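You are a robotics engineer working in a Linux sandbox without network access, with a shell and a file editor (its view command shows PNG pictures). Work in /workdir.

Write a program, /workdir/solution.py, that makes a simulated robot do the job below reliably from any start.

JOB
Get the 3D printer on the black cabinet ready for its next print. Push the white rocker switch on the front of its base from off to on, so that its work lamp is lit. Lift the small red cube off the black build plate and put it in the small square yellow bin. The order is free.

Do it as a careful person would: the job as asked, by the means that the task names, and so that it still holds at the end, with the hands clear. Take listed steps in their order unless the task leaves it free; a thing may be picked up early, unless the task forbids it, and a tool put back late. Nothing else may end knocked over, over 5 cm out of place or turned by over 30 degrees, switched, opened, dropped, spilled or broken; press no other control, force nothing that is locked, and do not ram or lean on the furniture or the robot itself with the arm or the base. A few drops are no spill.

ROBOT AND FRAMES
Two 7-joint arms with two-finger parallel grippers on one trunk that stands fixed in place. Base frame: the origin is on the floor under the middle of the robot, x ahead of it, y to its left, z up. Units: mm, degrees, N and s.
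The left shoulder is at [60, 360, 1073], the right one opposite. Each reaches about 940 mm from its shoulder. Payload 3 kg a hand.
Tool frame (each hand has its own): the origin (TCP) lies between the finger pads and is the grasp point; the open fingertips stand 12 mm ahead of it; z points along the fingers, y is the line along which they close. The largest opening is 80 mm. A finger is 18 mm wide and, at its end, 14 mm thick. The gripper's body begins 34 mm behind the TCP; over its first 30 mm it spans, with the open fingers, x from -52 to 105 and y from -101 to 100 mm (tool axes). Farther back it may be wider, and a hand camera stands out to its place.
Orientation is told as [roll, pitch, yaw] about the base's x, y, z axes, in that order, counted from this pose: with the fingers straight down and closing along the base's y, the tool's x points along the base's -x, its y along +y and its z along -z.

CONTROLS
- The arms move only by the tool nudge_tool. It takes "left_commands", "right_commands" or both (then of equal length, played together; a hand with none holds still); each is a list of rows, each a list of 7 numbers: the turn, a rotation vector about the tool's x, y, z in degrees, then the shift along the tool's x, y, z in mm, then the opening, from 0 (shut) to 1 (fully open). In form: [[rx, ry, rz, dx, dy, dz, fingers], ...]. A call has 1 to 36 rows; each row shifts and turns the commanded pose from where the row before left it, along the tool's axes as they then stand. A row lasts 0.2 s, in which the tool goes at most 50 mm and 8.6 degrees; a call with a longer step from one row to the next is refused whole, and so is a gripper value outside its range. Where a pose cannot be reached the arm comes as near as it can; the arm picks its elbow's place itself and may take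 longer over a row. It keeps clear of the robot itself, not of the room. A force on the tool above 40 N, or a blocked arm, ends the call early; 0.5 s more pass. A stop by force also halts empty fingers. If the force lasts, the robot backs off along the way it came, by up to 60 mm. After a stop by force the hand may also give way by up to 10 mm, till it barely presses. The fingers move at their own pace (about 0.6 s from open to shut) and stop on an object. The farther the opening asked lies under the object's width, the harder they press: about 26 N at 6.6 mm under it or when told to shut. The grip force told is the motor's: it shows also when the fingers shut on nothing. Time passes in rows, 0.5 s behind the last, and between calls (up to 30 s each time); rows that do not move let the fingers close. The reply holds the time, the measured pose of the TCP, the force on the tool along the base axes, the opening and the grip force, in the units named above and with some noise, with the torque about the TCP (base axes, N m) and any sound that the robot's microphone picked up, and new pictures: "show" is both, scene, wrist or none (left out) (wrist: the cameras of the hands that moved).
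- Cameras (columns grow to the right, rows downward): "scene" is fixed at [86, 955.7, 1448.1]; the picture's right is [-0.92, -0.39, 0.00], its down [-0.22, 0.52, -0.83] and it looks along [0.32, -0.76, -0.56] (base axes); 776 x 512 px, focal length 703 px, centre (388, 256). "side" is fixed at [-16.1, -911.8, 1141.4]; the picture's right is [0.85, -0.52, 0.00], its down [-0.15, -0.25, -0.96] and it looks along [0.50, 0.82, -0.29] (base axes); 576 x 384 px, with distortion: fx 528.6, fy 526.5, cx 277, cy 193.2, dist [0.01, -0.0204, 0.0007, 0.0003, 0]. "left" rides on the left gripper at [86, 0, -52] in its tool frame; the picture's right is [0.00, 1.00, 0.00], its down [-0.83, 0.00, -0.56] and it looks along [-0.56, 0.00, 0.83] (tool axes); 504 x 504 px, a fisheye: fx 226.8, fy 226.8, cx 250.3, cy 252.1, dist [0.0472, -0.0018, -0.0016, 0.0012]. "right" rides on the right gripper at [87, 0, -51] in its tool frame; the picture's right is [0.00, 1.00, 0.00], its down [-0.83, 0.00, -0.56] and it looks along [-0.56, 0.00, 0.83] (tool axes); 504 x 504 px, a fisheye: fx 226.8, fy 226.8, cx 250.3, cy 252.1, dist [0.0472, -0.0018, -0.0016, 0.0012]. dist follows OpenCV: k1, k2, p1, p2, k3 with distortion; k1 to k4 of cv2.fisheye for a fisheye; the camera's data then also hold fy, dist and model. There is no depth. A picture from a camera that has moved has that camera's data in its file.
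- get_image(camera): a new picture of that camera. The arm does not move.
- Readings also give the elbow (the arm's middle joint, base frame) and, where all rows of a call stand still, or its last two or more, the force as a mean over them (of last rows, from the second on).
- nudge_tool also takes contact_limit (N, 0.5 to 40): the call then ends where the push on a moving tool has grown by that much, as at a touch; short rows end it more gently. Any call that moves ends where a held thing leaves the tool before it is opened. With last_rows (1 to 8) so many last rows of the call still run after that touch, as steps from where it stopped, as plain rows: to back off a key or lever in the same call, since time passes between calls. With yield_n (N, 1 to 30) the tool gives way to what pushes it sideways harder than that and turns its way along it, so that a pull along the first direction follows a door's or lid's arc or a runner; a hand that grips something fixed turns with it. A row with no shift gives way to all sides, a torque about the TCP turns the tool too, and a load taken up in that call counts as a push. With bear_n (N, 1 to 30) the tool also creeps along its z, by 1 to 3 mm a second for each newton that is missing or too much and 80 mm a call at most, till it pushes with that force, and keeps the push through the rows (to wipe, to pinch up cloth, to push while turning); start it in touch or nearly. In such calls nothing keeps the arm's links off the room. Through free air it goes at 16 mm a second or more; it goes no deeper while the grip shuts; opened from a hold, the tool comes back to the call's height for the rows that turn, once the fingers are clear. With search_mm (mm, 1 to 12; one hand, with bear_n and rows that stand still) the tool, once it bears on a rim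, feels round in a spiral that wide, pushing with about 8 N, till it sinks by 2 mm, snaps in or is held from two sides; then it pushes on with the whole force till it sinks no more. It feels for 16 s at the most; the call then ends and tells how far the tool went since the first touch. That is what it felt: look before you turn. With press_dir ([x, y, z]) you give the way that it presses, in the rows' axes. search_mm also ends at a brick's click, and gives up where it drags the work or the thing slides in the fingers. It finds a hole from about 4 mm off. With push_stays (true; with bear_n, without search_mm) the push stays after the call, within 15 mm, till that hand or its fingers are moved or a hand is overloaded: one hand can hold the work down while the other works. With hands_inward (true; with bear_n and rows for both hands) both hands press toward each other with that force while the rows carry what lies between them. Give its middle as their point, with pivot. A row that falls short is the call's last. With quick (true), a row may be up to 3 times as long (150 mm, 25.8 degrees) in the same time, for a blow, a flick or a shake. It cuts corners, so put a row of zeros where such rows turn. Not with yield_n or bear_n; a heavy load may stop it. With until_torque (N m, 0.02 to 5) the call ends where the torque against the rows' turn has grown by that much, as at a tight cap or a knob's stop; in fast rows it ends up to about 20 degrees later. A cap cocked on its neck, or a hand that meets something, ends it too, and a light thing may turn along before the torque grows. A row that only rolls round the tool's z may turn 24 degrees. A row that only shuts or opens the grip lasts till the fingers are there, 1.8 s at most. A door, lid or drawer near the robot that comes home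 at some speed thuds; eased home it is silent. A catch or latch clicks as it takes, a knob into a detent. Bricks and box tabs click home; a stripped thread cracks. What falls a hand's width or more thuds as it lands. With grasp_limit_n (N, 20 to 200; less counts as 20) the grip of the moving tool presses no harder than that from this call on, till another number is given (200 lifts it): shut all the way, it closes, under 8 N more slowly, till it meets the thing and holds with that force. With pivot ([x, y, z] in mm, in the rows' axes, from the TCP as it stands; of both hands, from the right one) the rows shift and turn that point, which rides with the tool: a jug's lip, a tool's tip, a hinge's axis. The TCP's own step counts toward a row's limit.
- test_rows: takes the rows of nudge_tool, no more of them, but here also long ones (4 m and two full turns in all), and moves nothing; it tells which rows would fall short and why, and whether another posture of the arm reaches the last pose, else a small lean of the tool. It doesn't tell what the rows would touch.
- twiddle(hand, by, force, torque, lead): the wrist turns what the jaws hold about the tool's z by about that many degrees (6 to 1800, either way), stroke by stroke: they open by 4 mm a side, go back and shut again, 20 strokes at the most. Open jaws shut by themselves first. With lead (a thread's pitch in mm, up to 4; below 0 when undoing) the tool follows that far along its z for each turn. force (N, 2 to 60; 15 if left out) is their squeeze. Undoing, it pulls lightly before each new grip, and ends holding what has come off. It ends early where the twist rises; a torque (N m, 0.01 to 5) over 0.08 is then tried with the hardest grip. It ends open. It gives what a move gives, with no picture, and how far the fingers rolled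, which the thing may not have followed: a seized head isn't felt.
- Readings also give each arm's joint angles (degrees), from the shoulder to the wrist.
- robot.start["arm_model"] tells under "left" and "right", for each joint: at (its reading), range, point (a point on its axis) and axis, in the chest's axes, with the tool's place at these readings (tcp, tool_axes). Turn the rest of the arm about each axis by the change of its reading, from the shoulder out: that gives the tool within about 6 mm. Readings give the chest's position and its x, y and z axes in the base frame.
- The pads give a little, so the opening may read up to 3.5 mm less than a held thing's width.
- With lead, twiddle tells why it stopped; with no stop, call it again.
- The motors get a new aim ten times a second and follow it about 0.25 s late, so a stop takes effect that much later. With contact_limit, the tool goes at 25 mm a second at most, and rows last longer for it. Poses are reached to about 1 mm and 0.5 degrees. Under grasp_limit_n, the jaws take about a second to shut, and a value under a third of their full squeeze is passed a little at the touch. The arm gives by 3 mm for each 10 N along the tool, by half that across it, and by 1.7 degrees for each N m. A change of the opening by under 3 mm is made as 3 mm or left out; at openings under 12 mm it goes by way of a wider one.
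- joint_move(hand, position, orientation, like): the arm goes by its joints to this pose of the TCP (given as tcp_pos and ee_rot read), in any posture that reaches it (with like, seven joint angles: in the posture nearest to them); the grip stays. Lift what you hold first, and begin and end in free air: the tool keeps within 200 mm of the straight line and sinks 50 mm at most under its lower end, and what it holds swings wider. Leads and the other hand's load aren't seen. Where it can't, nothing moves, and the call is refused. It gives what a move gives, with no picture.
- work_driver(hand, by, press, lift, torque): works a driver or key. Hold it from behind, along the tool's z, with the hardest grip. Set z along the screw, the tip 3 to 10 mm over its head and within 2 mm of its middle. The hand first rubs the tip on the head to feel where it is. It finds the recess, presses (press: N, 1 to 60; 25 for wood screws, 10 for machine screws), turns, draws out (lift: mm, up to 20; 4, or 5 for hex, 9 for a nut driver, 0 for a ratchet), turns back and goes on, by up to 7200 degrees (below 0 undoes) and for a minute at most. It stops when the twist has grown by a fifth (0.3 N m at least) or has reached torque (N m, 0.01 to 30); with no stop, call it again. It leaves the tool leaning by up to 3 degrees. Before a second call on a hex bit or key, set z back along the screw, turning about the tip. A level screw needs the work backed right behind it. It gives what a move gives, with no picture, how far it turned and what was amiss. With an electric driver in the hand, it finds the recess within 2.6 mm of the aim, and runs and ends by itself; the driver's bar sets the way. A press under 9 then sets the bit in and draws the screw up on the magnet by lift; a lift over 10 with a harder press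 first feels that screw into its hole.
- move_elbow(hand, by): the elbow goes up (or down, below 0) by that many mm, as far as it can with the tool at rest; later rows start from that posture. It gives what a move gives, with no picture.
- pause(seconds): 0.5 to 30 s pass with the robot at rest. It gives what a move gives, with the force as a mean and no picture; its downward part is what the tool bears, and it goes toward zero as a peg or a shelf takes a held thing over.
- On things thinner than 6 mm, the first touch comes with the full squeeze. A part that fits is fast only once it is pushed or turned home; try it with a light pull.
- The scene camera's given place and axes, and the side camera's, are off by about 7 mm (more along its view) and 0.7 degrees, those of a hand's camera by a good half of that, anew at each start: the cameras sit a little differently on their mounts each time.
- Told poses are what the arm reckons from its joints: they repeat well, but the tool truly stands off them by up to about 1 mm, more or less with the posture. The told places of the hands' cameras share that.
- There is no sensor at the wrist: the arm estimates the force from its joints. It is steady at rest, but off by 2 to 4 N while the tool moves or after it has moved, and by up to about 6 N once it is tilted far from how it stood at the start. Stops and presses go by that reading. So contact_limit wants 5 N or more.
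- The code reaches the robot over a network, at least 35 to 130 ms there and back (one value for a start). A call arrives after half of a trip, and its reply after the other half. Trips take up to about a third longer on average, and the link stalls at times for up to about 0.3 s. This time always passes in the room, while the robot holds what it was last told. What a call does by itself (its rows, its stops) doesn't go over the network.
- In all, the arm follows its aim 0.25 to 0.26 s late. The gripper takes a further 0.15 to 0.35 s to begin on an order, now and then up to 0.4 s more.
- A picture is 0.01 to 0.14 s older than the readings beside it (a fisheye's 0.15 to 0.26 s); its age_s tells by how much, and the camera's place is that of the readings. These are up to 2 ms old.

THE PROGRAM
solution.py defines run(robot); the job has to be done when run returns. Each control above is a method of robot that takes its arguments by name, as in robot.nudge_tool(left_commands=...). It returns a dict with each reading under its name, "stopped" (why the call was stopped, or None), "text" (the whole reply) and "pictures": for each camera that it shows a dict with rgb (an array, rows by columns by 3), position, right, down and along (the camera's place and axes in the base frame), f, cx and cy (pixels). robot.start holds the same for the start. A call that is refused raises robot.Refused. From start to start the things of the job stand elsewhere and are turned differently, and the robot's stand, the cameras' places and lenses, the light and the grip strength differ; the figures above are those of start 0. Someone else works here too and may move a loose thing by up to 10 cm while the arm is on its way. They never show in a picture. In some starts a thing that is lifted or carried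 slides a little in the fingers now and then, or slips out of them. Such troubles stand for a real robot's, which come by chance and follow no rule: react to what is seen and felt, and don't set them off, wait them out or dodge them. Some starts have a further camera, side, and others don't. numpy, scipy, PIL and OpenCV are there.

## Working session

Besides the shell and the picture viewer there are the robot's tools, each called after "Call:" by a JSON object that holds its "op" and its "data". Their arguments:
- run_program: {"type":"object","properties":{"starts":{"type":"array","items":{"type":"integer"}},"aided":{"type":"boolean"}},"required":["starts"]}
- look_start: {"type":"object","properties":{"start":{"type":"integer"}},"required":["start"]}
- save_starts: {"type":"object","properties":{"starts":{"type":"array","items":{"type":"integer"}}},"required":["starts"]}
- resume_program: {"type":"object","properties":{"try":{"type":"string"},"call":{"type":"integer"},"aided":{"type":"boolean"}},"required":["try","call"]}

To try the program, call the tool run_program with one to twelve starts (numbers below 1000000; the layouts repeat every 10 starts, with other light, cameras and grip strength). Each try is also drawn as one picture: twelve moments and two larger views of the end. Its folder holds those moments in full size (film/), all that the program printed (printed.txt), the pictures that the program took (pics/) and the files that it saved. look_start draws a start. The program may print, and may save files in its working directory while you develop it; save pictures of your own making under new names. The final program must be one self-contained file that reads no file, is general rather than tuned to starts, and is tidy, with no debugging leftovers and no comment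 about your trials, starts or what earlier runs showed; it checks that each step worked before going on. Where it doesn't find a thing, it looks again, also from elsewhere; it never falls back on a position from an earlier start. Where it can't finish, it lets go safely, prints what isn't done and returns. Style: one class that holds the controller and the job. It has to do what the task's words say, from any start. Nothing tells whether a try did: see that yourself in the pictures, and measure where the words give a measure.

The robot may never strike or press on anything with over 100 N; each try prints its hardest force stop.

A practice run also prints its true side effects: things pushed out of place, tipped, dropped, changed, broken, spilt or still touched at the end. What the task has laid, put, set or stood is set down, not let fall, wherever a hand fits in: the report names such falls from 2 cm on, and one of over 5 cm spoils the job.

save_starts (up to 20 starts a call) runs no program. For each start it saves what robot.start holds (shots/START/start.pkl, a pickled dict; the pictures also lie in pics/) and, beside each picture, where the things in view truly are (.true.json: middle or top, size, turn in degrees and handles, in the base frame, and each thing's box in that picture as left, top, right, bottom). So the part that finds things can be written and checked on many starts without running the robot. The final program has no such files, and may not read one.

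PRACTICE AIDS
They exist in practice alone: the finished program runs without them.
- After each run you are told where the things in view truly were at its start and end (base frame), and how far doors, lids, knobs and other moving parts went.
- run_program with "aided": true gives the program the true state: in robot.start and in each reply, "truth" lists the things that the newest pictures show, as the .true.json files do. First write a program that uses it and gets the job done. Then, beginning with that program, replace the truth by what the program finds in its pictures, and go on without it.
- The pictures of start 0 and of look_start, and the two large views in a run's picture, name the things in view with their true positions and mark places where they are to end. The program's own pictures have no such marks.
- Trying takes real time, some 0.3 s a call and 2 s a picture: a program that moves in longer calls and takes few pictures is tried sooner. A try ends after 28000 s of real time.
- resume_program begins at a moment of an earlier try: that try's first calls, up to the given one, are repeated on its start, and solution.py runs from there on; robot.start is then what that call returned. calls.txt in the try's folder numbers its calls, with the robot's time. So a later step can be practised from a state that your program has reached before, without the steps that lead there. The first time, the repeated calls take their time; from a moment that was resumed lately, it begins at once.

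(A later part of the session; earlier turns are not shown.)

```bash
cd /workdir; cat > tab.py <<'E'
import pickle, json, glob,sys
for s in range(20):
    d=pickle.load(open(f'shots/{s}/start.pkl','rb'))
    T={}
    for f in glob.glob(f'shots/{s}/pics/*.true.json'):
        for t in json.load(open(f))['things']: T[t['name']]=t
    print(s, list(d['pictures']), d['left_tcp_pos'], d['right_tcp_pos'], d['chest position'], d['pictures']['scene']['position'])
    for n in ['three-d printer light switch','test cube','printed bin','print head','printer gantry','three-d printer belt knob','masking tape roll']:
        t=T.get(n)
        print('   ',n,{k:v for k,v in t.items() if k not in('name','box','moves')} if t else None)
    if s<10: print('    ',[n for n in T])
E
python3 tab.py
```

```text
0 ['scene', 'right', 'left', 'side'] [491.6, 208.2, 998.6] [508.8, -238.7, 981.6] [0.1, -0.0, 1073.0] [  86.   955.7 1448.1]
    three-d printer light switch {'centre': [575.0, -150.0, 651.0], 'handles': [[575.0, -150.0, 655.0]], 'axis': [0.0, 1.0, 0.0], 'pivot': [576.0, -150.0, 648.0], 'now': -12.0, 'shut_open': [-12.0, 12.0]}
    test cube {'centre': [763.0, -20.0, 747.0], 'size': [25.0, 25.0, 25.0], 'yaw': -90.0, 'tilt': 0, 'foot_top_z': [734.0, 759.0]}
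    printed bin {'centre': [523.0, 334.0, 620.0], 'size': [84.0, 84.0, 40.0], 'yaw': 85.0, 'tilt': 0, 'foot_top_z': [600.0, 640.0]}
    print head {'centre': [716.0, -170.0, 831.0], 'axis': [0.0, 1.0, 0.0], 'now': -0.0, 'shut_open': [-14.0, 280.0]}
    printer gantry {'centre': [787.0, 58.0, 814.0], 'axis': [0.0, 0.0, 1.0], 'now': -0.0, 'shut_open': [-16.0, 240.0]}
    three-d printer belt knob {'centre': [491.0, -16.0, 672.0], 'handles': [[489.0, -16.0, 672.0]], 'axis': [1.0, 0.0, 0.0], 'pivot': [500.0, -16.0, 672.0], 'now': 135.0, 'shut_open': [0.0, 270.0]}
    masking tape roll {'centre': [533.0, -350.0, 620.0], 'size': [92.0, 88.0, 40.0], 'yaw': 60.0, 'tilt': 0, 'foot_top_z': [600.0, 640.0]}
     ['three-d printer light switch', 'test cube', 'printed bin', 'filament feed tube', 'print head', 'print head cable', 'filament dryer dry button', 'three-d printer print button', 'three-d printer file button', 'three-d printer heat button', 'three-d printer purge button', 'masking tape roll', 'printer gantry', 'three-d printer belt knob', 'tape scrap', 'three-d printer power switch']
1 ['scene', 'right', 'left', 'side'] [516.5, 200.1, 1009.1] [490.9, -231.2, 956.8] [0.0, 0.1, 1073.0] [ 334.5  611.8 1378.4]
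    three-d printer light switch {'centre': [575.0, -100.0, 651.0], 'handles': [[575.0, -100.0, 655.0]], 'axis': [0.0, 1.0, 0.0], 'pivot': [576.0, -100.0, 648.0], 'now': -12.0, 'shut_open': [-12.0, 12.0]}
    test cube {'centre': [763.0, 30.0, 747.0], 'size': [25.0, 25.0, 25.0], 'yaw': -90.0, 'tilt': 0, 'foot_top_z': [734.0, 759.0]}
    printed bin {'centre': [584.0, 305.0, 620.0], 'size': [84.0, 84.0, 40.0], 'yaw': -18.0, 'tilt': 0, 'foot_top_z': [600.0, 640.0]}
    print head {'centre': [716.0, -120.0, 831.0], 'axis': [0.0, 1.0, 0.0], 'now': -0.0, 'shut_open': [-14.0, 280.0]}
    printer gantry {'centre': [787.0, 108.0, 814.0], 'axis': [0.0, 0.0, 1.0], 'now': -0.0, 'shut_open': [-16.0, 240.0]}
    three-d printer belt knob None
    masking tape roll {'centre': [533.0, -300.0, 620.0], 'size': [92.0, 88.0, 40.0], 'yaw': 60.0, 'tilt': 0, 'foot_top_z': [600.0, 640.0]}
     ['three-d printer light switch', 'test cube', 'printed bin', 'filament feed tube', 'print head cable', 'print head', 'filament dryer dry button', 'three-d printer file button', 'three-d printer print button', 'three-d printer purge button', 'three-d printer heat button', 'soldering mat', 'printer gantry', 'masking tape roll', 'tape scrap', 'magnetic hook']
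2 ['scene', 'right', 'left', 'side'] [509.3, 207.2, 1037.6] [562.6, -220.3, 1023.9] [0.0, 0.1, 1073.0] [ 108.4 -784.8 1465.6]
    three-d printer light switch {'centre': [575.0, -100.0, 651.0], 'handles': [[575.0, -100.0, 655.0]], 'axis': [0.0, 1.0, 0.0], 'pivot': [576.0, -100.0, 648.0], 'now': -12.0, 'shut_open': [-12.0, 12.0]}
    test cube {'centre': [763.0, 30.0, 747.0], 'size': [25.0, 25.0, 25.0], 'yaw': -90.0, 'tilt': 0, 'foot_top_z': [734.0, 759.0]}
    printed bin {'centre': [578.0, 340.0, 620.0], 'size': [84.0, 84.0, 40.0], 'yaw': -114.0, 'tilt': 0, 'foot_top_z': [600.0, 640.0]}
    print head {'centre': [716.0, -120.0, 831.0], 'axis': [0.0, 1.0, 0.0], 'now': -0.0, 'shut_open': [-14.0, 280.0]}
    printer gantry {'centre': [787.0, 108.0, 814.0], 'axis': [0.0, 0.0, 1.0], 'now': -0.0, 'shut_open': [-16.0, 240.0]}
    three-d printer belt knob {'centre': [491.0, 34.0, 672.0], 'handles': [[490.0, 34.0, 672.0]], 'axis': [1.0, 0.0, 0.0], 'pivot': [500.0, 34.0, 672.0], 'now': 135.0, 'shut_open': [0.0, 270.0]}
    masking tape roll None
     ['three-d printer light switch', 'test cube', 'printed bin', 'filament feed tube', 'print head', 'print head cable', 'filament dryer dry button', 'three-d printer file button', 'three-d printer print button', 'printer gantry', 'three-d printer purge button', 'three-d printer heat button', 'filament spool', 'filament dryer heat dial', 'soldering mat', 'three-d printer belt knob']
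3 ['scene', 'right', 'left', 'side'] [674.6, 159.9, 997.7] [479.0, -210.6, 1037.5] [-0.1, -0.1, 1072.8] [ 172.7  594.1 1323.6]
    three-d printer light switch {'centre': [575.0, -200.0, 651.0], 'handles': [[575.0, -200.0, 655.0]], 'axis': [0.0, 1.0, 0.0], 'pivot': [576.0, -200.0, 648.0], 'now': -12.0, 'shut_open': [-12.0, 12.0]}
    test cube {'centre': [763.0, -70.0, 747.0], 'size': [25.0, 25.0, 25.0], 'yaw': -90.0, 'tilt': 0, 'foot_top_z': [734.0, 759.0]}
    printed bin {'centre': [520.0, 284.0, 620.0], 'size': [84.0, 84.0, 40.0], 'yaw': -6.0, 'tilt': 0, 'foot_top_z': [600.0, 640.0]}
    print head {'centre': [716.0, -220.0, 831.0], 'axis': [0.0, 1.0, 0.0], 'now': -0.0, 'shut_open': [-14.0, 280.0]}
    printer gantry {'centre': [787.0, 8.0, 814.0], 'axis': [0.0, 0.0, 1.0], 'now': -0.0, 'shut_open': [-16.0, 240.0]}
    three-d printer belt knob {'centre': [491.0, -66.0, 672.0], 'handles': [[490.0, -66.0, 672.0]], 'axis': [1.0, 0.0, 0.0], 'pivot': [500.0, -66.0, 672.0], 'now': 135.0, 'shut_open': [0.0, 270.0]}
    masking tape roll None
     ['three-d printer light switch', 'test cube', 'printed bin', 'print head cable', 'printer gantry', 'filament feed tube', 'print head', 'three-d printer power switch', 'black camera lead', 'orange camera lead', 'build plate', 'three-d printer belt knob', 'three-d printer print button', 'tied coil of cable', 'print bed', 'filament dryer dry button']
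4 ['scene', 'right', 'left', 'side'] [525.3, 138.6, 1033.3] [453.3, -285.5, 957.9] [-0.0, 0.0, 1073.1] [ 665.9  572.7 1395.5]
    three-d printer light switch {'centre': [575.0, -200.0, 651.0], 'handles': [[575.0, -200.0, 655.0]], 'axis': [0.0, 1.0, 0.0], 'pivot': [576.0, -200.0, 648.0], 'now': -12.0, 'shut_open': [-12.0, 12.0]}
    test cube {'centre': [763.0, -70.0, 747.0], 'size': [25.0, 25.0, 25.0], 'yaw': -90.0, 'tilt': 0, 'foot_top_z': [734.0, 759.0]}
    printed bin {'centre': [606.0, 263.0, 620.0], 'size': [84.0, 84.0, 40.0], 'yaw': -10.0, 'tilt': 0, 'foot_top_z': [600.0, 640.0]}
    print head {'centre': [716.0, -220.0, 831.0], 'axis': [0.0, 1.0, 0.0], 'now': -0.0, 'shut_open': [-14.0, 280.0]}
    printer gantry {'centre': [787.0, 8.0, 814.0], 'axis': [0.0, 0.0, 1.0], 'now': -0.0, 'shut_open': [-16.0, 240.0]}
    three-d printer belt knob {'centre': [491.0, -66.0, 672.0], 'handles': [[490.0, -66.0, 672.0]], 'axis': [1.0, 0.0, 0.0], 'pivot': [500.0, -66.0, 672.0], 'now': 135.0, 'shut_open': [0.0, 270.0]}
    masking tape roll {'centre': [533.0, -400.0, 620.0], 'size': [92.0, 88.0, 40.0], 'yaw': 60.0, 'tilt': 0, 'foot_top_z': [600.0, 640.0]}
     ['three-d printer light switch', 'test cube', 'printed bin', 'print head cable', 'print head', 'filament feed tube', 'three-d printer print button', 'three-d printer file button', 'three-d printer heat button', 'three-d printer purge button', 'filament dryer dry button', 'tape scrap', 'three-d printer belt knob', 'masking tape roll', 'printer gantry', 'soldering mat']
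5 ['scene', 'right', 'left', 'side'] [604.9, 204.0, 1009.0] [479.4, -249.0, 1003.7] [0.0, -0.0, 1073.0] [ 706.5 -749.  1652.6]
    three-d printer light switch {'centre': [575.0, -150.0, 651.0], 'handles': [[575.0, -150.0, 655.0]], 'axis': [0.0, 1.0, 0.0], 'pivot': [576.0, -150.0, 648.0], 'now': -12.0, 'shut_open': [-12.0, 12.0]}
    test cube {'centre': [763.0, -20.0, 747.0], 'size': [25.0, 25.0, 25.0], 'yaw': -90.0, 'tilt': 0, 'foot_top_z': [734.0, 759.0]}
    printed bin {'centre': [622.0, 322.0, 620.0], 'size': [84.0, 84.0, 40.0], 'yaw': 95.0, 'tilt': 0, 'foot_top_z': [600.0, 640.0]}
    print head {'centre': [716.0, -170.0, 831.0], 'axis': [0.0, 1.0, 0.0], 'now': -0.0, 'shut_open': [-14.0, 280.0]}
    printer gantry {'centre': [787.0, 58.0, 814.0], 'axis': [0.0, 0.0, 1.0], 'now': -0.0, 'shut_open': [-16.0, 240.0]}
    three-d printer belt knob None
    masking tape roll {'centre': [533.0, -350.0, 620.0], 'size': [92.0, 88.0, 40.0], 'yaw': 60.0, 'tilt': 0, 'foot_top_z': [600.0, 640.0]}
     ['three-d printer light switch', 'test cube', 'printed bin', 'print head cable', 'filament feed tube', 'print head', 'printer gantry', 'filament dryer dry button', 'three-d printer print button', 'three-d printer file button', 'three-d printer power switch', 'three-d printer heat button', 'three-d printer purge button', 'soldering mat', 'black camera lead', 'masking tape roll']
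6 ['scene', 'right', 'left', 'side'] [579.8, 179.1, 993.1] [433.0, -289.7, 970.7] [-0.1, -0.0, 1073.1] [ 498.7 -477.1 1469.5]
    three-d printer light switch {'centre': [575.0, -200.0, 651.0], 'handles': [[575.0, -200.0, 655.0]], 'axis': [0.0, 1.0, 0.0], 'pivot': [576.0, -200.0, 648.0], 'now': -12.0, 'shut_open': [-12.0, 12.0]}
    test cube {'centre': [763.0, -70.0, 747.0], 'size': [25.0, 25.0, 25.0], 'yaw': -90.0, 'tilt': 0, 'foot_top_z': [734.0, 759.0]}
    printed bin {'centre': [605.0, 234.0, 620.0], 'size': [84.0, 84.0, 40.0], 'yaw': 31.0, 'tilt': 0, 'foot_top_z': [600.0, 640.0]}
    print head {'centre': [716.0, -220.0, 831.0], 'axis': [0.0, 1.0, 0.0], 'now': -0.0, 'shut_open': [-14.0, 280.0]}
    printer gantry {'centre': [787.0, 8.0, 814.0], 'axis': [0.0, 0.0, 1.0], 'now': -0.0, 'shut_open': [-16.0, 240.0]}
    three-d printer belt knob {'centre': [491.0, -66.0, 672.0], 'handles': [[489.0, -66.0, 672.0]], 'axis': [1.0, 0.0, 0.0], 'pivot': [500.0, -66.0, 672.0], 'now': 135.0, 'shut_open': [0.0, 270.0]}
    masking tape roll {'centre': [533.0, -400.0, 620.0], 'size': [92.0, 88.0, 40.0], 'yaw': 60.0, 'tilt': 0, 'foot_top_z': [600.0, 640.0]}
     ['three-d printer light switch', 'test cube', 'printed bin', 'print head cable', 'filament feed tube', 'printer gantry', 'print head', 'three-d printer print button', 'three-d printer file button', 'three-d printer heat button', 'three-d printer purge button', 'three-d printer power switch', 'filament dryer dry button', 'tape scrap', 'three-d printer belt knob', 'masking tape roll']
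7 ['scene', 'right', 'left', 'side'] [535.2, 187.1, 989.1] [558.4, -348.4, 942.0] [0.0, -0.0, 1073.1] [ 783.9  458.  1463.6]
    three-d printer light switch {'centre': [575.0, -200.0, 651.0], 'handles': [[575.0, -200.0, 655.0]], 'axis': [0.0, 1.0, 0.0], 'pivot': [576.0, -200.0, 648.0], 'now': -12.0, 'shut_open': [-12.0, 12.0]}
    test cube {'centre': [763.0, -70.0, 747.0], 'size': [25.0, 25.0, 25.0], 'yaw': -90.0, 'tilt': 0, 'foot_top_z': [734.0, 759.0]}
    printed bin {'centre': [532.0, 250.0, 620.0], 'size': [84.0, 84.0, 40.0], 'yaw': -143.0, 'tilt': 0, 'foot_top_z': [600.0, 640.0]}
    print head {'centre': [716.0, -220.0, 831.0], 'axis': [0.0, 1.0, 0.0], 'now': -0.0, 'shut_open': [-14.0, 280.0]}
    printer gantry None
    three-d printer belt knob None
    masking tape roll {'centre': [533.0, -400.0, 620.0], 'size': [92.0, 88.0, 40.0], 'yaw': 60.0, 'tilt': 0, 'foot_top_z': [600.0, 640.0]}
     ['three-d printer light switch', 'test cube', 'printed bin', 'filament feed tube', 'filament dryer dry button', 'print head', 'three-d printer file button', 'three-d printer print button', 'three-d printer purge button', 'print head cable', 'three-d printer heat button', 'masking tape roll', 'filament dryer heat dial', 'soldering mat', 'filament spool', 'purge bin']
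8 ['scene', 'right', 'left', 'side'] [569.0, 192.9, 978.8] [475.2, -247.2, 1026.0] [0.1, -0.1, 1073.2] [ 698.  -409.4 1465.1]
    three-d printer light switch {'centre': [575.0, -150.0, 651.0], 'handles': [[575.0, -150.0, 655.0]], 'axis': [0.0, 1.0, 0.0], 'pivot': [576.0, -150.0, 648.0], 'now': -12.0, 'shut_open': [-12.0, 12.0]}
    test cube {'centre': [763.0, -20.0, 747.0], 'size': [25.0, 25.0, 25.0], 'yaw': -90.0, 'tilt': 0, 'foot_top_z': [734.0, 759.0]}
    printed bin {'centre': [540.0, 230.0, 620.0], 'size': [84.0, 84.0, 40.0], 'yaw': -121.0, 'tilt': 0, 'foot_top_z': [600.0, 640.0]}
    print head {'centre': [716.0, -170.0, 831.0], 'axis': [0.0, 1.0, 0.0], 'now': -0.0, 'shut_open': [-14.0, 280.0]}
    printer gantry {'centre': [787.0, 58.0, 814.0], 'axis': [0.0, 0.0, 1.0], 'now': -0.0, 'shut_open': [-16.0, 240.0]}
    three-d printer belt knob {'centre': [491.0, -16.0, 672.0], 'handles': [[489.0, -16.0, 672.0]], 'axis': [1.0, 0.0, 0.0], 'pivot': [500.0, -16.0, 672.0], 'now': 135.0, 'shut_open': [0.0, 270.0]}
    masking tape roll None
     ['three-d printer light switch', 'test cube', 'printed bin', 'print head cable', 'filament feed tube', 'printer gantry', 'print head', 'three-d printer power switch', 'filament dryer dry button', 'three-d printer belt knob', 'three-d printer print button', 'three-d printer file button', 'black camera lead', 'orange camera lead', 'three-d printer heat button', 'three-d printer purge button']
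9 ['scene', 'right', 'left', 'side'] [591.3, 245.3, 954.9] [458.3, -260.4, 950.8] [-0.0, 0.1, 1072.9] [1093.5  -83.6 1382.2]
    three-d printer light switch {'centre': [575.0, -150.0, 651.0], 'handles': [[575.0, -150.0, 655.0]], 'axis': [0.0, 1.0, 0.0], 'pivot': [576.0, -150.0, 648.0], 'now': -12.0, 'shut_open': [-12.0, 12.0]}
    test cube {'centre': [763.0, -20.0, 747.0], 'size': [25.0, 25.0, 25.0], 'yaw': -90.0, 'tilt': 0, 'foot_top_z': [734.0, 759.0]}
    printed bin {'centre': [574.0, 256.0, 620.0], 'size': [84.0, 84.0, 40.0], 'yaw': 94.0, 'tilt': 0, 'foot_top_z': [600.0, 640.0]}
    print head {'centre': [716.0, -170.0, 831.0], 'axis': [0.0, 1.0, 0.0], 'now': -0.0, 'shut_open': [-14.0, 280.0]}
    printer gantry {'centre': [787.0, 58.0, 814.0], 'axis': [0.0, 0.0, 1.0], 'now': -0.0, 'shut_open': [-16.0, 240.0]}
    three-d printer belt knob None
    masking tape roll {'centre': [533.0, -350.0, 620.0], 'size': [92.0, 88.0, 40.0], 'yaw': 60.0, 'tilt': 0, 'foot_top_z': [600.0, 640.0]}
     ['three-d printer light switch', 'test cube', 'printed bin', 'print head cable', 'filament feed tube', 'print head', 'printer gantry', 'three-d printer file button', 'three-d printer print button', 'three-d printer power switch', 'three-d printer purge button', 'three-d printer heat button', 'filament dryer dry button', 'black camera lead', 'masking tape roll', 'orange camera lead']
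10 ['scene', 'right', 'left', 'side'] [472.0, 257.1, 998.1] [486.2, -223.0, 988.5] [0.0, 0.1, 1072.9] [ 671.7  551.5 1471.7]
    three-d printer light switch {'centre': [575.0, -150.0, 651.0], 'handles': [[575.0, -150.0, 655.0]], 'axis': [0.0, 1.0, 0.0], 'pivot': [576.0, -150.0, 648.0], 'now': -12.0, 'shut_open': [-12.0, 12.0]}
    test cube {'centre': [763.0, -20.0, 747.0], 'size': [25.0, 25.0, 25.0], 'yaw': -90.0, 'tilt': 0, 'foot_top_z': [734.0, 759.0]}
    printed bin {'centre': [523.0, 334.0, 620.0], 'size': [84.0, 84.0, 40.0], 'yaw': 85.0, 'tilt': 0, 'foot_top_z': [600.0, 640.0]}
    print head {'centre': [716.0, -170.0, 831.0], 'axis': [0.0, 1.0, 0.0], 'now': -0.0, 'shut_open': [-14.0, 280.0]}
    printer gantry None
    three-d printer belt knob {'centre': [491.0, -16.0, 672.0], 'handles': [[489.0, -16.0, 672.0]], 'axis': [1.0, 0.0, 0.0], 'pivot': [500.0, -16.0, 672.0], 'now': 135.0, 'shut_open': [0.0, 270.0]}
    masking tape roll {'centre': [533.0, -350.0, 620.0], 'size': [92.0, 88.0, 40.0], 'yaw': 60.0, 'tilt': 0, 'foot_top_z': [600.0, 640.0]}
11 ['scene', 'right', 'left', 'side'] [520.1, 309.9, 977.6] [578.0, -177.3, 1002.4] [-0.0, -0.1, 1072.9] [ 270.5 -472.2 1318.8]
    three-d printer light switch {'centre': [575.0, -100.0, 651.0], 'handles': [[575.0, -100.0, 655.0]], 'axis': [0.0, 1.0, 0.0], 'pivot': [576.0, -100.0, 648.0], 'now': -12.0, 'shut_open': [-12.0, 12.0]}
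    test cube {'centre': [763.0, 30.0, 747.0], 'size': [25.0, 25.0, 25.0], 'yaw': -90.0, 'tilt': 0, 'foot_top_z': [734.0, 759.0]}
    printed bin {'centre': [584.0, 305.0, 620.0], 'size': [84.0, 84.0, 40.0], 'yaw': -18.0, 'tilt': 0, 'foot_top_z': [600.0, 640.0]}
    print head {'centre': [716.0, -120.0, 831.0], 'axis': [0.0, 1.0, 0.0], 'now': -0.0, 'shut_open': [-14.0, 280.0]}
    printer gantry {'centre': [787.0, 108.0, 814.0], 'axis': [0.0, 0.0, 1.0], 'now': -0.0, 'shut_open': [-16.0, 240.0]}
    three-d printer belt knob None
    masking tape roll None
12 ['scene', 'right', 'left', 'side'] [458.6, 283.6, 1024.2] [632.7, -215.3, 941.6] [0.0, 0.1, 1072.9] [ 647.7  620.8 1433.9]
    three-d printer light switch {'centre': [575.0, -100.0, 651.0], 'handles': [[575.0, -100.0, 655.0]], 'axis': [0.0, 1.0, 0.0], 'pivot': [576.0, -100.0, 648.0], 'now': -12.0, 'shut_open': [-12.0, 12.0]}
    test cube {'centre': [763.0, 30.0, 747.0], 'size': [25.0, 25.0, 25.0], 'yaw': -90.0, 'tilt': 0, 'foot_top_z': [734.0, 759.0]}
    printed bin {'centre': [578.0, 340.0, 620.0], 'size': [84.0, 84.0, 40.0], 'yaw': -114.0, 'tilt': 0, 'foot_top_z': [600.0, 640.0]}
    print head {'centre': [716.0, -120.0, 831.0], 'axis': [0.0, 1.0, 0.0], 'now': -0.0, 'shut_open': [-14.0, 280.0]}
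    printer gantry None
    three-d printer belt knob None
    masking tape roll None
13 ['scene', 'right', 'left', 'side'] [650.5, 188.9, 960.6] [583.4, -354.3, 1027.3] [0.0, -0.3, 1073.0] [  81.8 -552.4 1318.6]
    three-d printer light switch {'centre': [575.0, -200.0, 651.0], 'handles': [[575.0, -200.0, 655.0]], 'axis': [0.0, 1.0, 0.0], 'pivot': [576.0, -200.0, 648.0], 'now': -12.0, 'shut_open': [-12.0, 12.0]}
    test cube {'centre': [763.0, -70.0, 747.0], 'size': [25.0, 25.0, 25.0], 'yaw': -90.0, 'tilt': 0, 'foot_top_z': [734.0, 759.0]}
    printed bin {'centre': [520.0, 284.0, 620.0], 'size': [84.0, 84.0, 40.0], 'yaw': -6.0, 'tilt': 0, 'foot_top_z': [600.0, 640.0]}
    print head {'centre': [716.0, -220.0, 831.0], 'axis': [0.0, 1.0, 0.0], 'now': -0.0, 'shut_open': [-14.0, 280.0]}
    printer gantry {'centre': [787.0, 8.0, 814.0], 'axis': [0.0, 0.0, 1.0], 'now': -0.0, 'shut_open': [-16.0, 240.0]}
    three-d printer belt knob None
    masking tape roll None
14 ['scene', 'right', 'left', 'side'] [633.5, 187.3, 1038.4] [548.6, -308.7, 976.4] [0.1, 0.2, 1072.9] [  73.8  820.8 1515.2]
    three-d printer light switch {'centre': [575.0, -200.0, 651.0], 'handles': [[575.0, -200.0, 655.0]], 'axis': [0.0, 1.0, 0.0], 'pivot': [576.0, -200.0, 648.0], 'now': -12.0, 'shut_open': [-12.0, 12.0]}
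    test cube {'centre': [763.0, -70.0, 747.0], 'size': [25.0, 25.0, 25.0], 'yaw': -90.0, 'tilt': 0, 'foot_top_z': [734.0, 759.0]}
    printed bin {'centre': [606.0, 263.0, 620.0], 'size': [84.0, 84.0, 40.0], 'yaw': -10.0, 'tilt': 0, 'foot_top_z': [600.0, 640.0]}
    print head {'centre': [716.0, -220.0, 831.0], 'axis': [0.0, 1.0, 0.0], 'now': -0.0, 'shut_open': [-14.0, 280.0]}
    printer gantry {'centre': [787.0, 8.0, 814.0], 'axis': [0.0, 0.0, 1.0], 'now': -0.0, 'shut_open': [-16.0, 240.0]}
    three-d printer belt knob None
    masking tape roll {'centre': [533.0, -400.0, 620.0], 'size': [92.0, 88.0, 40.0], 'yaw': 60.0, 'tilt': 0, 'foot_top_z': [600.0, 640.0]}
15 ['scene', 'right', 'left', 'side'] [485.6, 193.2, 960.3] [559.9, -276.7, 965.3] [-0.1, -0.2, 1073.0] [ 474.2  751.  1254. ]
    three-d printer light switch {'centre': [575.0, -150.0, 651.0], 'handles': [[575.0, -150.0, 655.0]], 'axis': [0.0, 1.0, 0.0], 'pivot': [576.0, -150.0, 648.0], 'now': -12.0, 'shut_open': [-12.0, 12.0]}
    test cube {'centre': [763.0, -20.0, 747.0], 'size': [25.0, 25.0, 25.0], 'yaw': -90.0, 'tilt': 0, 'foot_top_z': [734.0, 759.0]}
    printed bin {'centre': [622.0, 322.0, 620.0], 'size': [84.0, 84.0, 40.0], 'yaw': 95.0, 'tilt': 0, 'foot_top_z': [600.0, 640.0]}
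    print head {'centre': [716.0, -170.0, 831.0], 'axis': [0.0, 1.0, 0.0], 'now': -0.0, 'shut_open': [-14.0, 280.0]}
    printer gantry None
    three-d printer belt knob {'centre': [491.0, -16.0, 672.0], 'handles': [[489.0, -16.0, 672.0]], 'axis': [1.0, 0.0, 0.0], 'pivot': [500.0, -16.0, 672.0], 'now': 135.0, 'shut_open': [0.0, 270.0]}
    masking tape roll {'centre': [533.0, -350.0, 620.0], 'size': [92.0, 88.0, 40.0], 'yaw': 60.0, 'tilt': 0, 'foot_top_z': [600.0, 640.0]}
16 ['scene', 'right', 'left', 'side'] [568.7, 146.5, 943.0] [605.2, -341.5, 961.1] [0.1, -0.1, 1073.0] [ 788.4  402.4 1485. ]
    three-d printer light switch {'centre': [575.0, -200.0, 651.0], 'handles': [[575.0, -200.0, 655.0]], 'axis': [0.0, 1.0, 0.0], 'pivot': [576.0, -200.0, 648.0], 'now': -12.0, 'shut_open': [-12.0, 12.0]}
    test cube {'centre': [763.0, -70.0, 747.0], 'size': [25.0, 25.0, 25.0], 'yaw': -90.0, 'tilt': 0, 'foot_top_z': [734.0, 759.0]}
    printed bin {'centre': [605.0, 234.0, 620.0], 'size': [84.0, 84.0, 40.0], 'yaw': 31.0, 'tilt': 0, 'foot_top_z': [600.0, 640.0]}
    print head {'centre': [716.0, -220.0, 831.0], 'axis': [0.0, 1.0, 0.0], 'now': -0.0, 'shut_open': [-14.0, 280.0]}
    printer gantry {'centre': [787.0, 8.0, 814.0], 'axis': [0.0, 0.0, 1.0], 'now': -0.0, 'shut_open': [-16.0, 240.0]}
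    three-d printer belt knob None
    masking tape roll None
17 ['scene', 'right', 'left', 'side'] [641.3, 162.8, 1039.2] [578.9, -373.1, 986.4] [0.0, -0.0, 1073.1] [ 968.8 -310.  1496.7]
    three-d printer light switch {'centre': [575.0, -200.0, 651.0], 'handles': [[575.0, -200.0, 655.0]], 'axis': [0.0, 1.0, 0.0], 'pivot': [576.0, -200.0, 648.0], 'now': -12.0, 'shut_open': [-12.0, 12.0]}
    test cube {'centre': [763.0, -70.0, 747.0], 'size': [25.0, 25.0, 25.0], 'yaw': -90.0, 'tilt': 0, 'foot_top_z': [734.0, 759.0]}
    printed bin {'centre': [532.0, 250.0, 620.0], 'size': [84.0, 84.0, 40.0], 'yaw': -143.0, 'tilt': 0, 'foot_top_z': [600.0, 640.0]}
    print head {'centre': [716.0, -220.0, 831.0], 'axis': [0.0, 1.0, 0.0], 'now': -0.0, 'shut_open': [-14.0, 280.0]}
    printer gantry {'centre': [787.0, 8.0, 814.0], 'axis': [0.0, 0.0, 1.0], 'now': -0.0, 'shut_open': [-16.0, 240.0]}
    three-d printer belt knob None
    masking tape roll None
18 ['scene', 'right', 'left', 'side'] [595.0, 278.6, 942.5] [622.4, -243.2, 978.4] [0.1, 0.1, 1072.9] [1064.3  -93.2 1391.6]
    three-d printer light switch {'centre': [575.0, -150.0, 651.0], 'handles': [[575.0, -150.0, 655.0]], 'axis': [0.0, 1.0, 0.0], 'pivot': [576.0, -150.0, 648.0], 'now': -12.0, 'shut_open': [-12.0, 12.0]}
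    test cube {'centre': [763.0, -20.0, 747.0], 'size': [25.0, 25.0, 25.0], 'yaw': -90.0, 'tilt': 0, 'foot_top_z': [734.0, 759.0]}
    printed bin {'centre': [540.0, 230.0, 620.0], 'size': [84.0, 84.0, 40.0], 'yaw': -121.0, 'tilt': 0, 'foot_top_z': [600.0, 640.0]}
    print head {'centre': [716.0, -170.0, 831.0], 'axis': [0.0, 1.0, 0.0], 'now': -0.0, 'shut_open': [-14.0, 280.0]}
    printer gantry {'centre': [787.0, 58.0, 814.0], 'axis': [0.0, 0.0, 1.0], 'now': -0.0, 'shut_open': [-16.0, 240.0]}
    three-d printer belt knob None
    masking tape roll None
19 ['scene', 'right', 'left', 'side'] [573.1, 165.0, 1030.1] [637.7, -243.8, 946.8] [0.1, 0.1, 1072.8] [ 514.1  864.  1595.5]
    three-d printer light switch {'centre': [575.0, -150.0, 651.0], 'handles': [[575.0, -150.0, 655.0]], 'axis': [0.0, 1.0, 0.0], 'pivot': [576.0, -150.0, 648.0], 'now': -12.0, 'shut_open': [-12.0, 12.0]}
    test cube {'centre': [763.0, -20.0, 747.0], 'size': [25.0, 25.0, 25.0], 'yaw': -90.0, 'tilt': 0, 'foot_top_z': [734.0, 759.0]}
    printed bin {'centre': [574.0, 256.0, 620.0], 'size': [84.0, 84.0, 40.0], 'yaw': 94.0, 'tilt': 0, 'foot_top_z': [600.0, 640.0]}
    print head {'centre': [716.0, -170.0, 831.0], 'axis': [0.0, 1.0, 0.0], 'now': -0.0, 'shut_open': [-14.0, 280.0]}
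    printer gantry {'centre': [787.0, 58.0, 814.0], 'axis': [0.0, 0.0, 1.0], 'now': -0.0, 'shut_open': [-16.0, 240.0]}
    three-d printer belt knob None
    masking tape roll None
```

```bash
cd /workdir; mkdir -p v; cat > mont.py <<'E'
import pickle, numpy as np, cv2
for cam in ['scene','left','right','side']:
    ims=[]
    for s in range(10):
        d=pickle.load(open(f'shots/{s}/start.pkl','rb'))
        if cam in d['pictures']:
            im=d['pictures'][cam]['rgb'][:,:,::-1].copy()
            cv2.putText(im,str(s),(5,25),0,1,(0,255,0),2)
            ims.append(im)
    print(cam,[i.shape for i in ims])
    H=max(i.shape[0] for i in ims);W=max(i.shape[1] for i in ims)
    ims=[cv2.copyMakeBorder(i,0,H-i.shape[0],0,W-i.shape[1],0) for i in ims]
    n=3 if cam=='scene' else 4
    while len(ims)%n: ims.append(np.zeros_like(ims[0]))
    cv2.imwrite(f'v/m_{cam}.png',np.vstack([np.hstack(ims[i:i+n]) for i in range(0,len(ims),n)]))
E
python3 mont.py
```

```text
scene [(512, 776, 3), (512, 776, 3), (512, 776, 3), (512, 776, 3), (512, 776, 3), (512, 776, 3), (512, 776, 3), (512, 776, 3), (512, 776, 3), (512, 776, 3)]
left [(504, 504, 3), (504, 504, 3), (504, 504, 3), (504, 504, 3), (504, 504, 3), (504, 504, 3), (504, 504, 3), (504, 504, 3), (504, 504, 3), (504, 504, 3)]
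right [(504, 504, 3), (504, 504, 3), (504, 504, 3), (504, 504, 3), (504, 504, 3), (504, 504, 3), (504, 504, 3), (504, 504, 3), (504, 504, 3), (504, 504, 3)]
side [(384, 576, 3), (384, 576, 3), (384, 576, 3), (384, 576, 3), (384, 576, 3), (384, 576, 3), (384, 576, 3), (384, 576, 3), (384, 576, 3), (384, 576, 3)]
```

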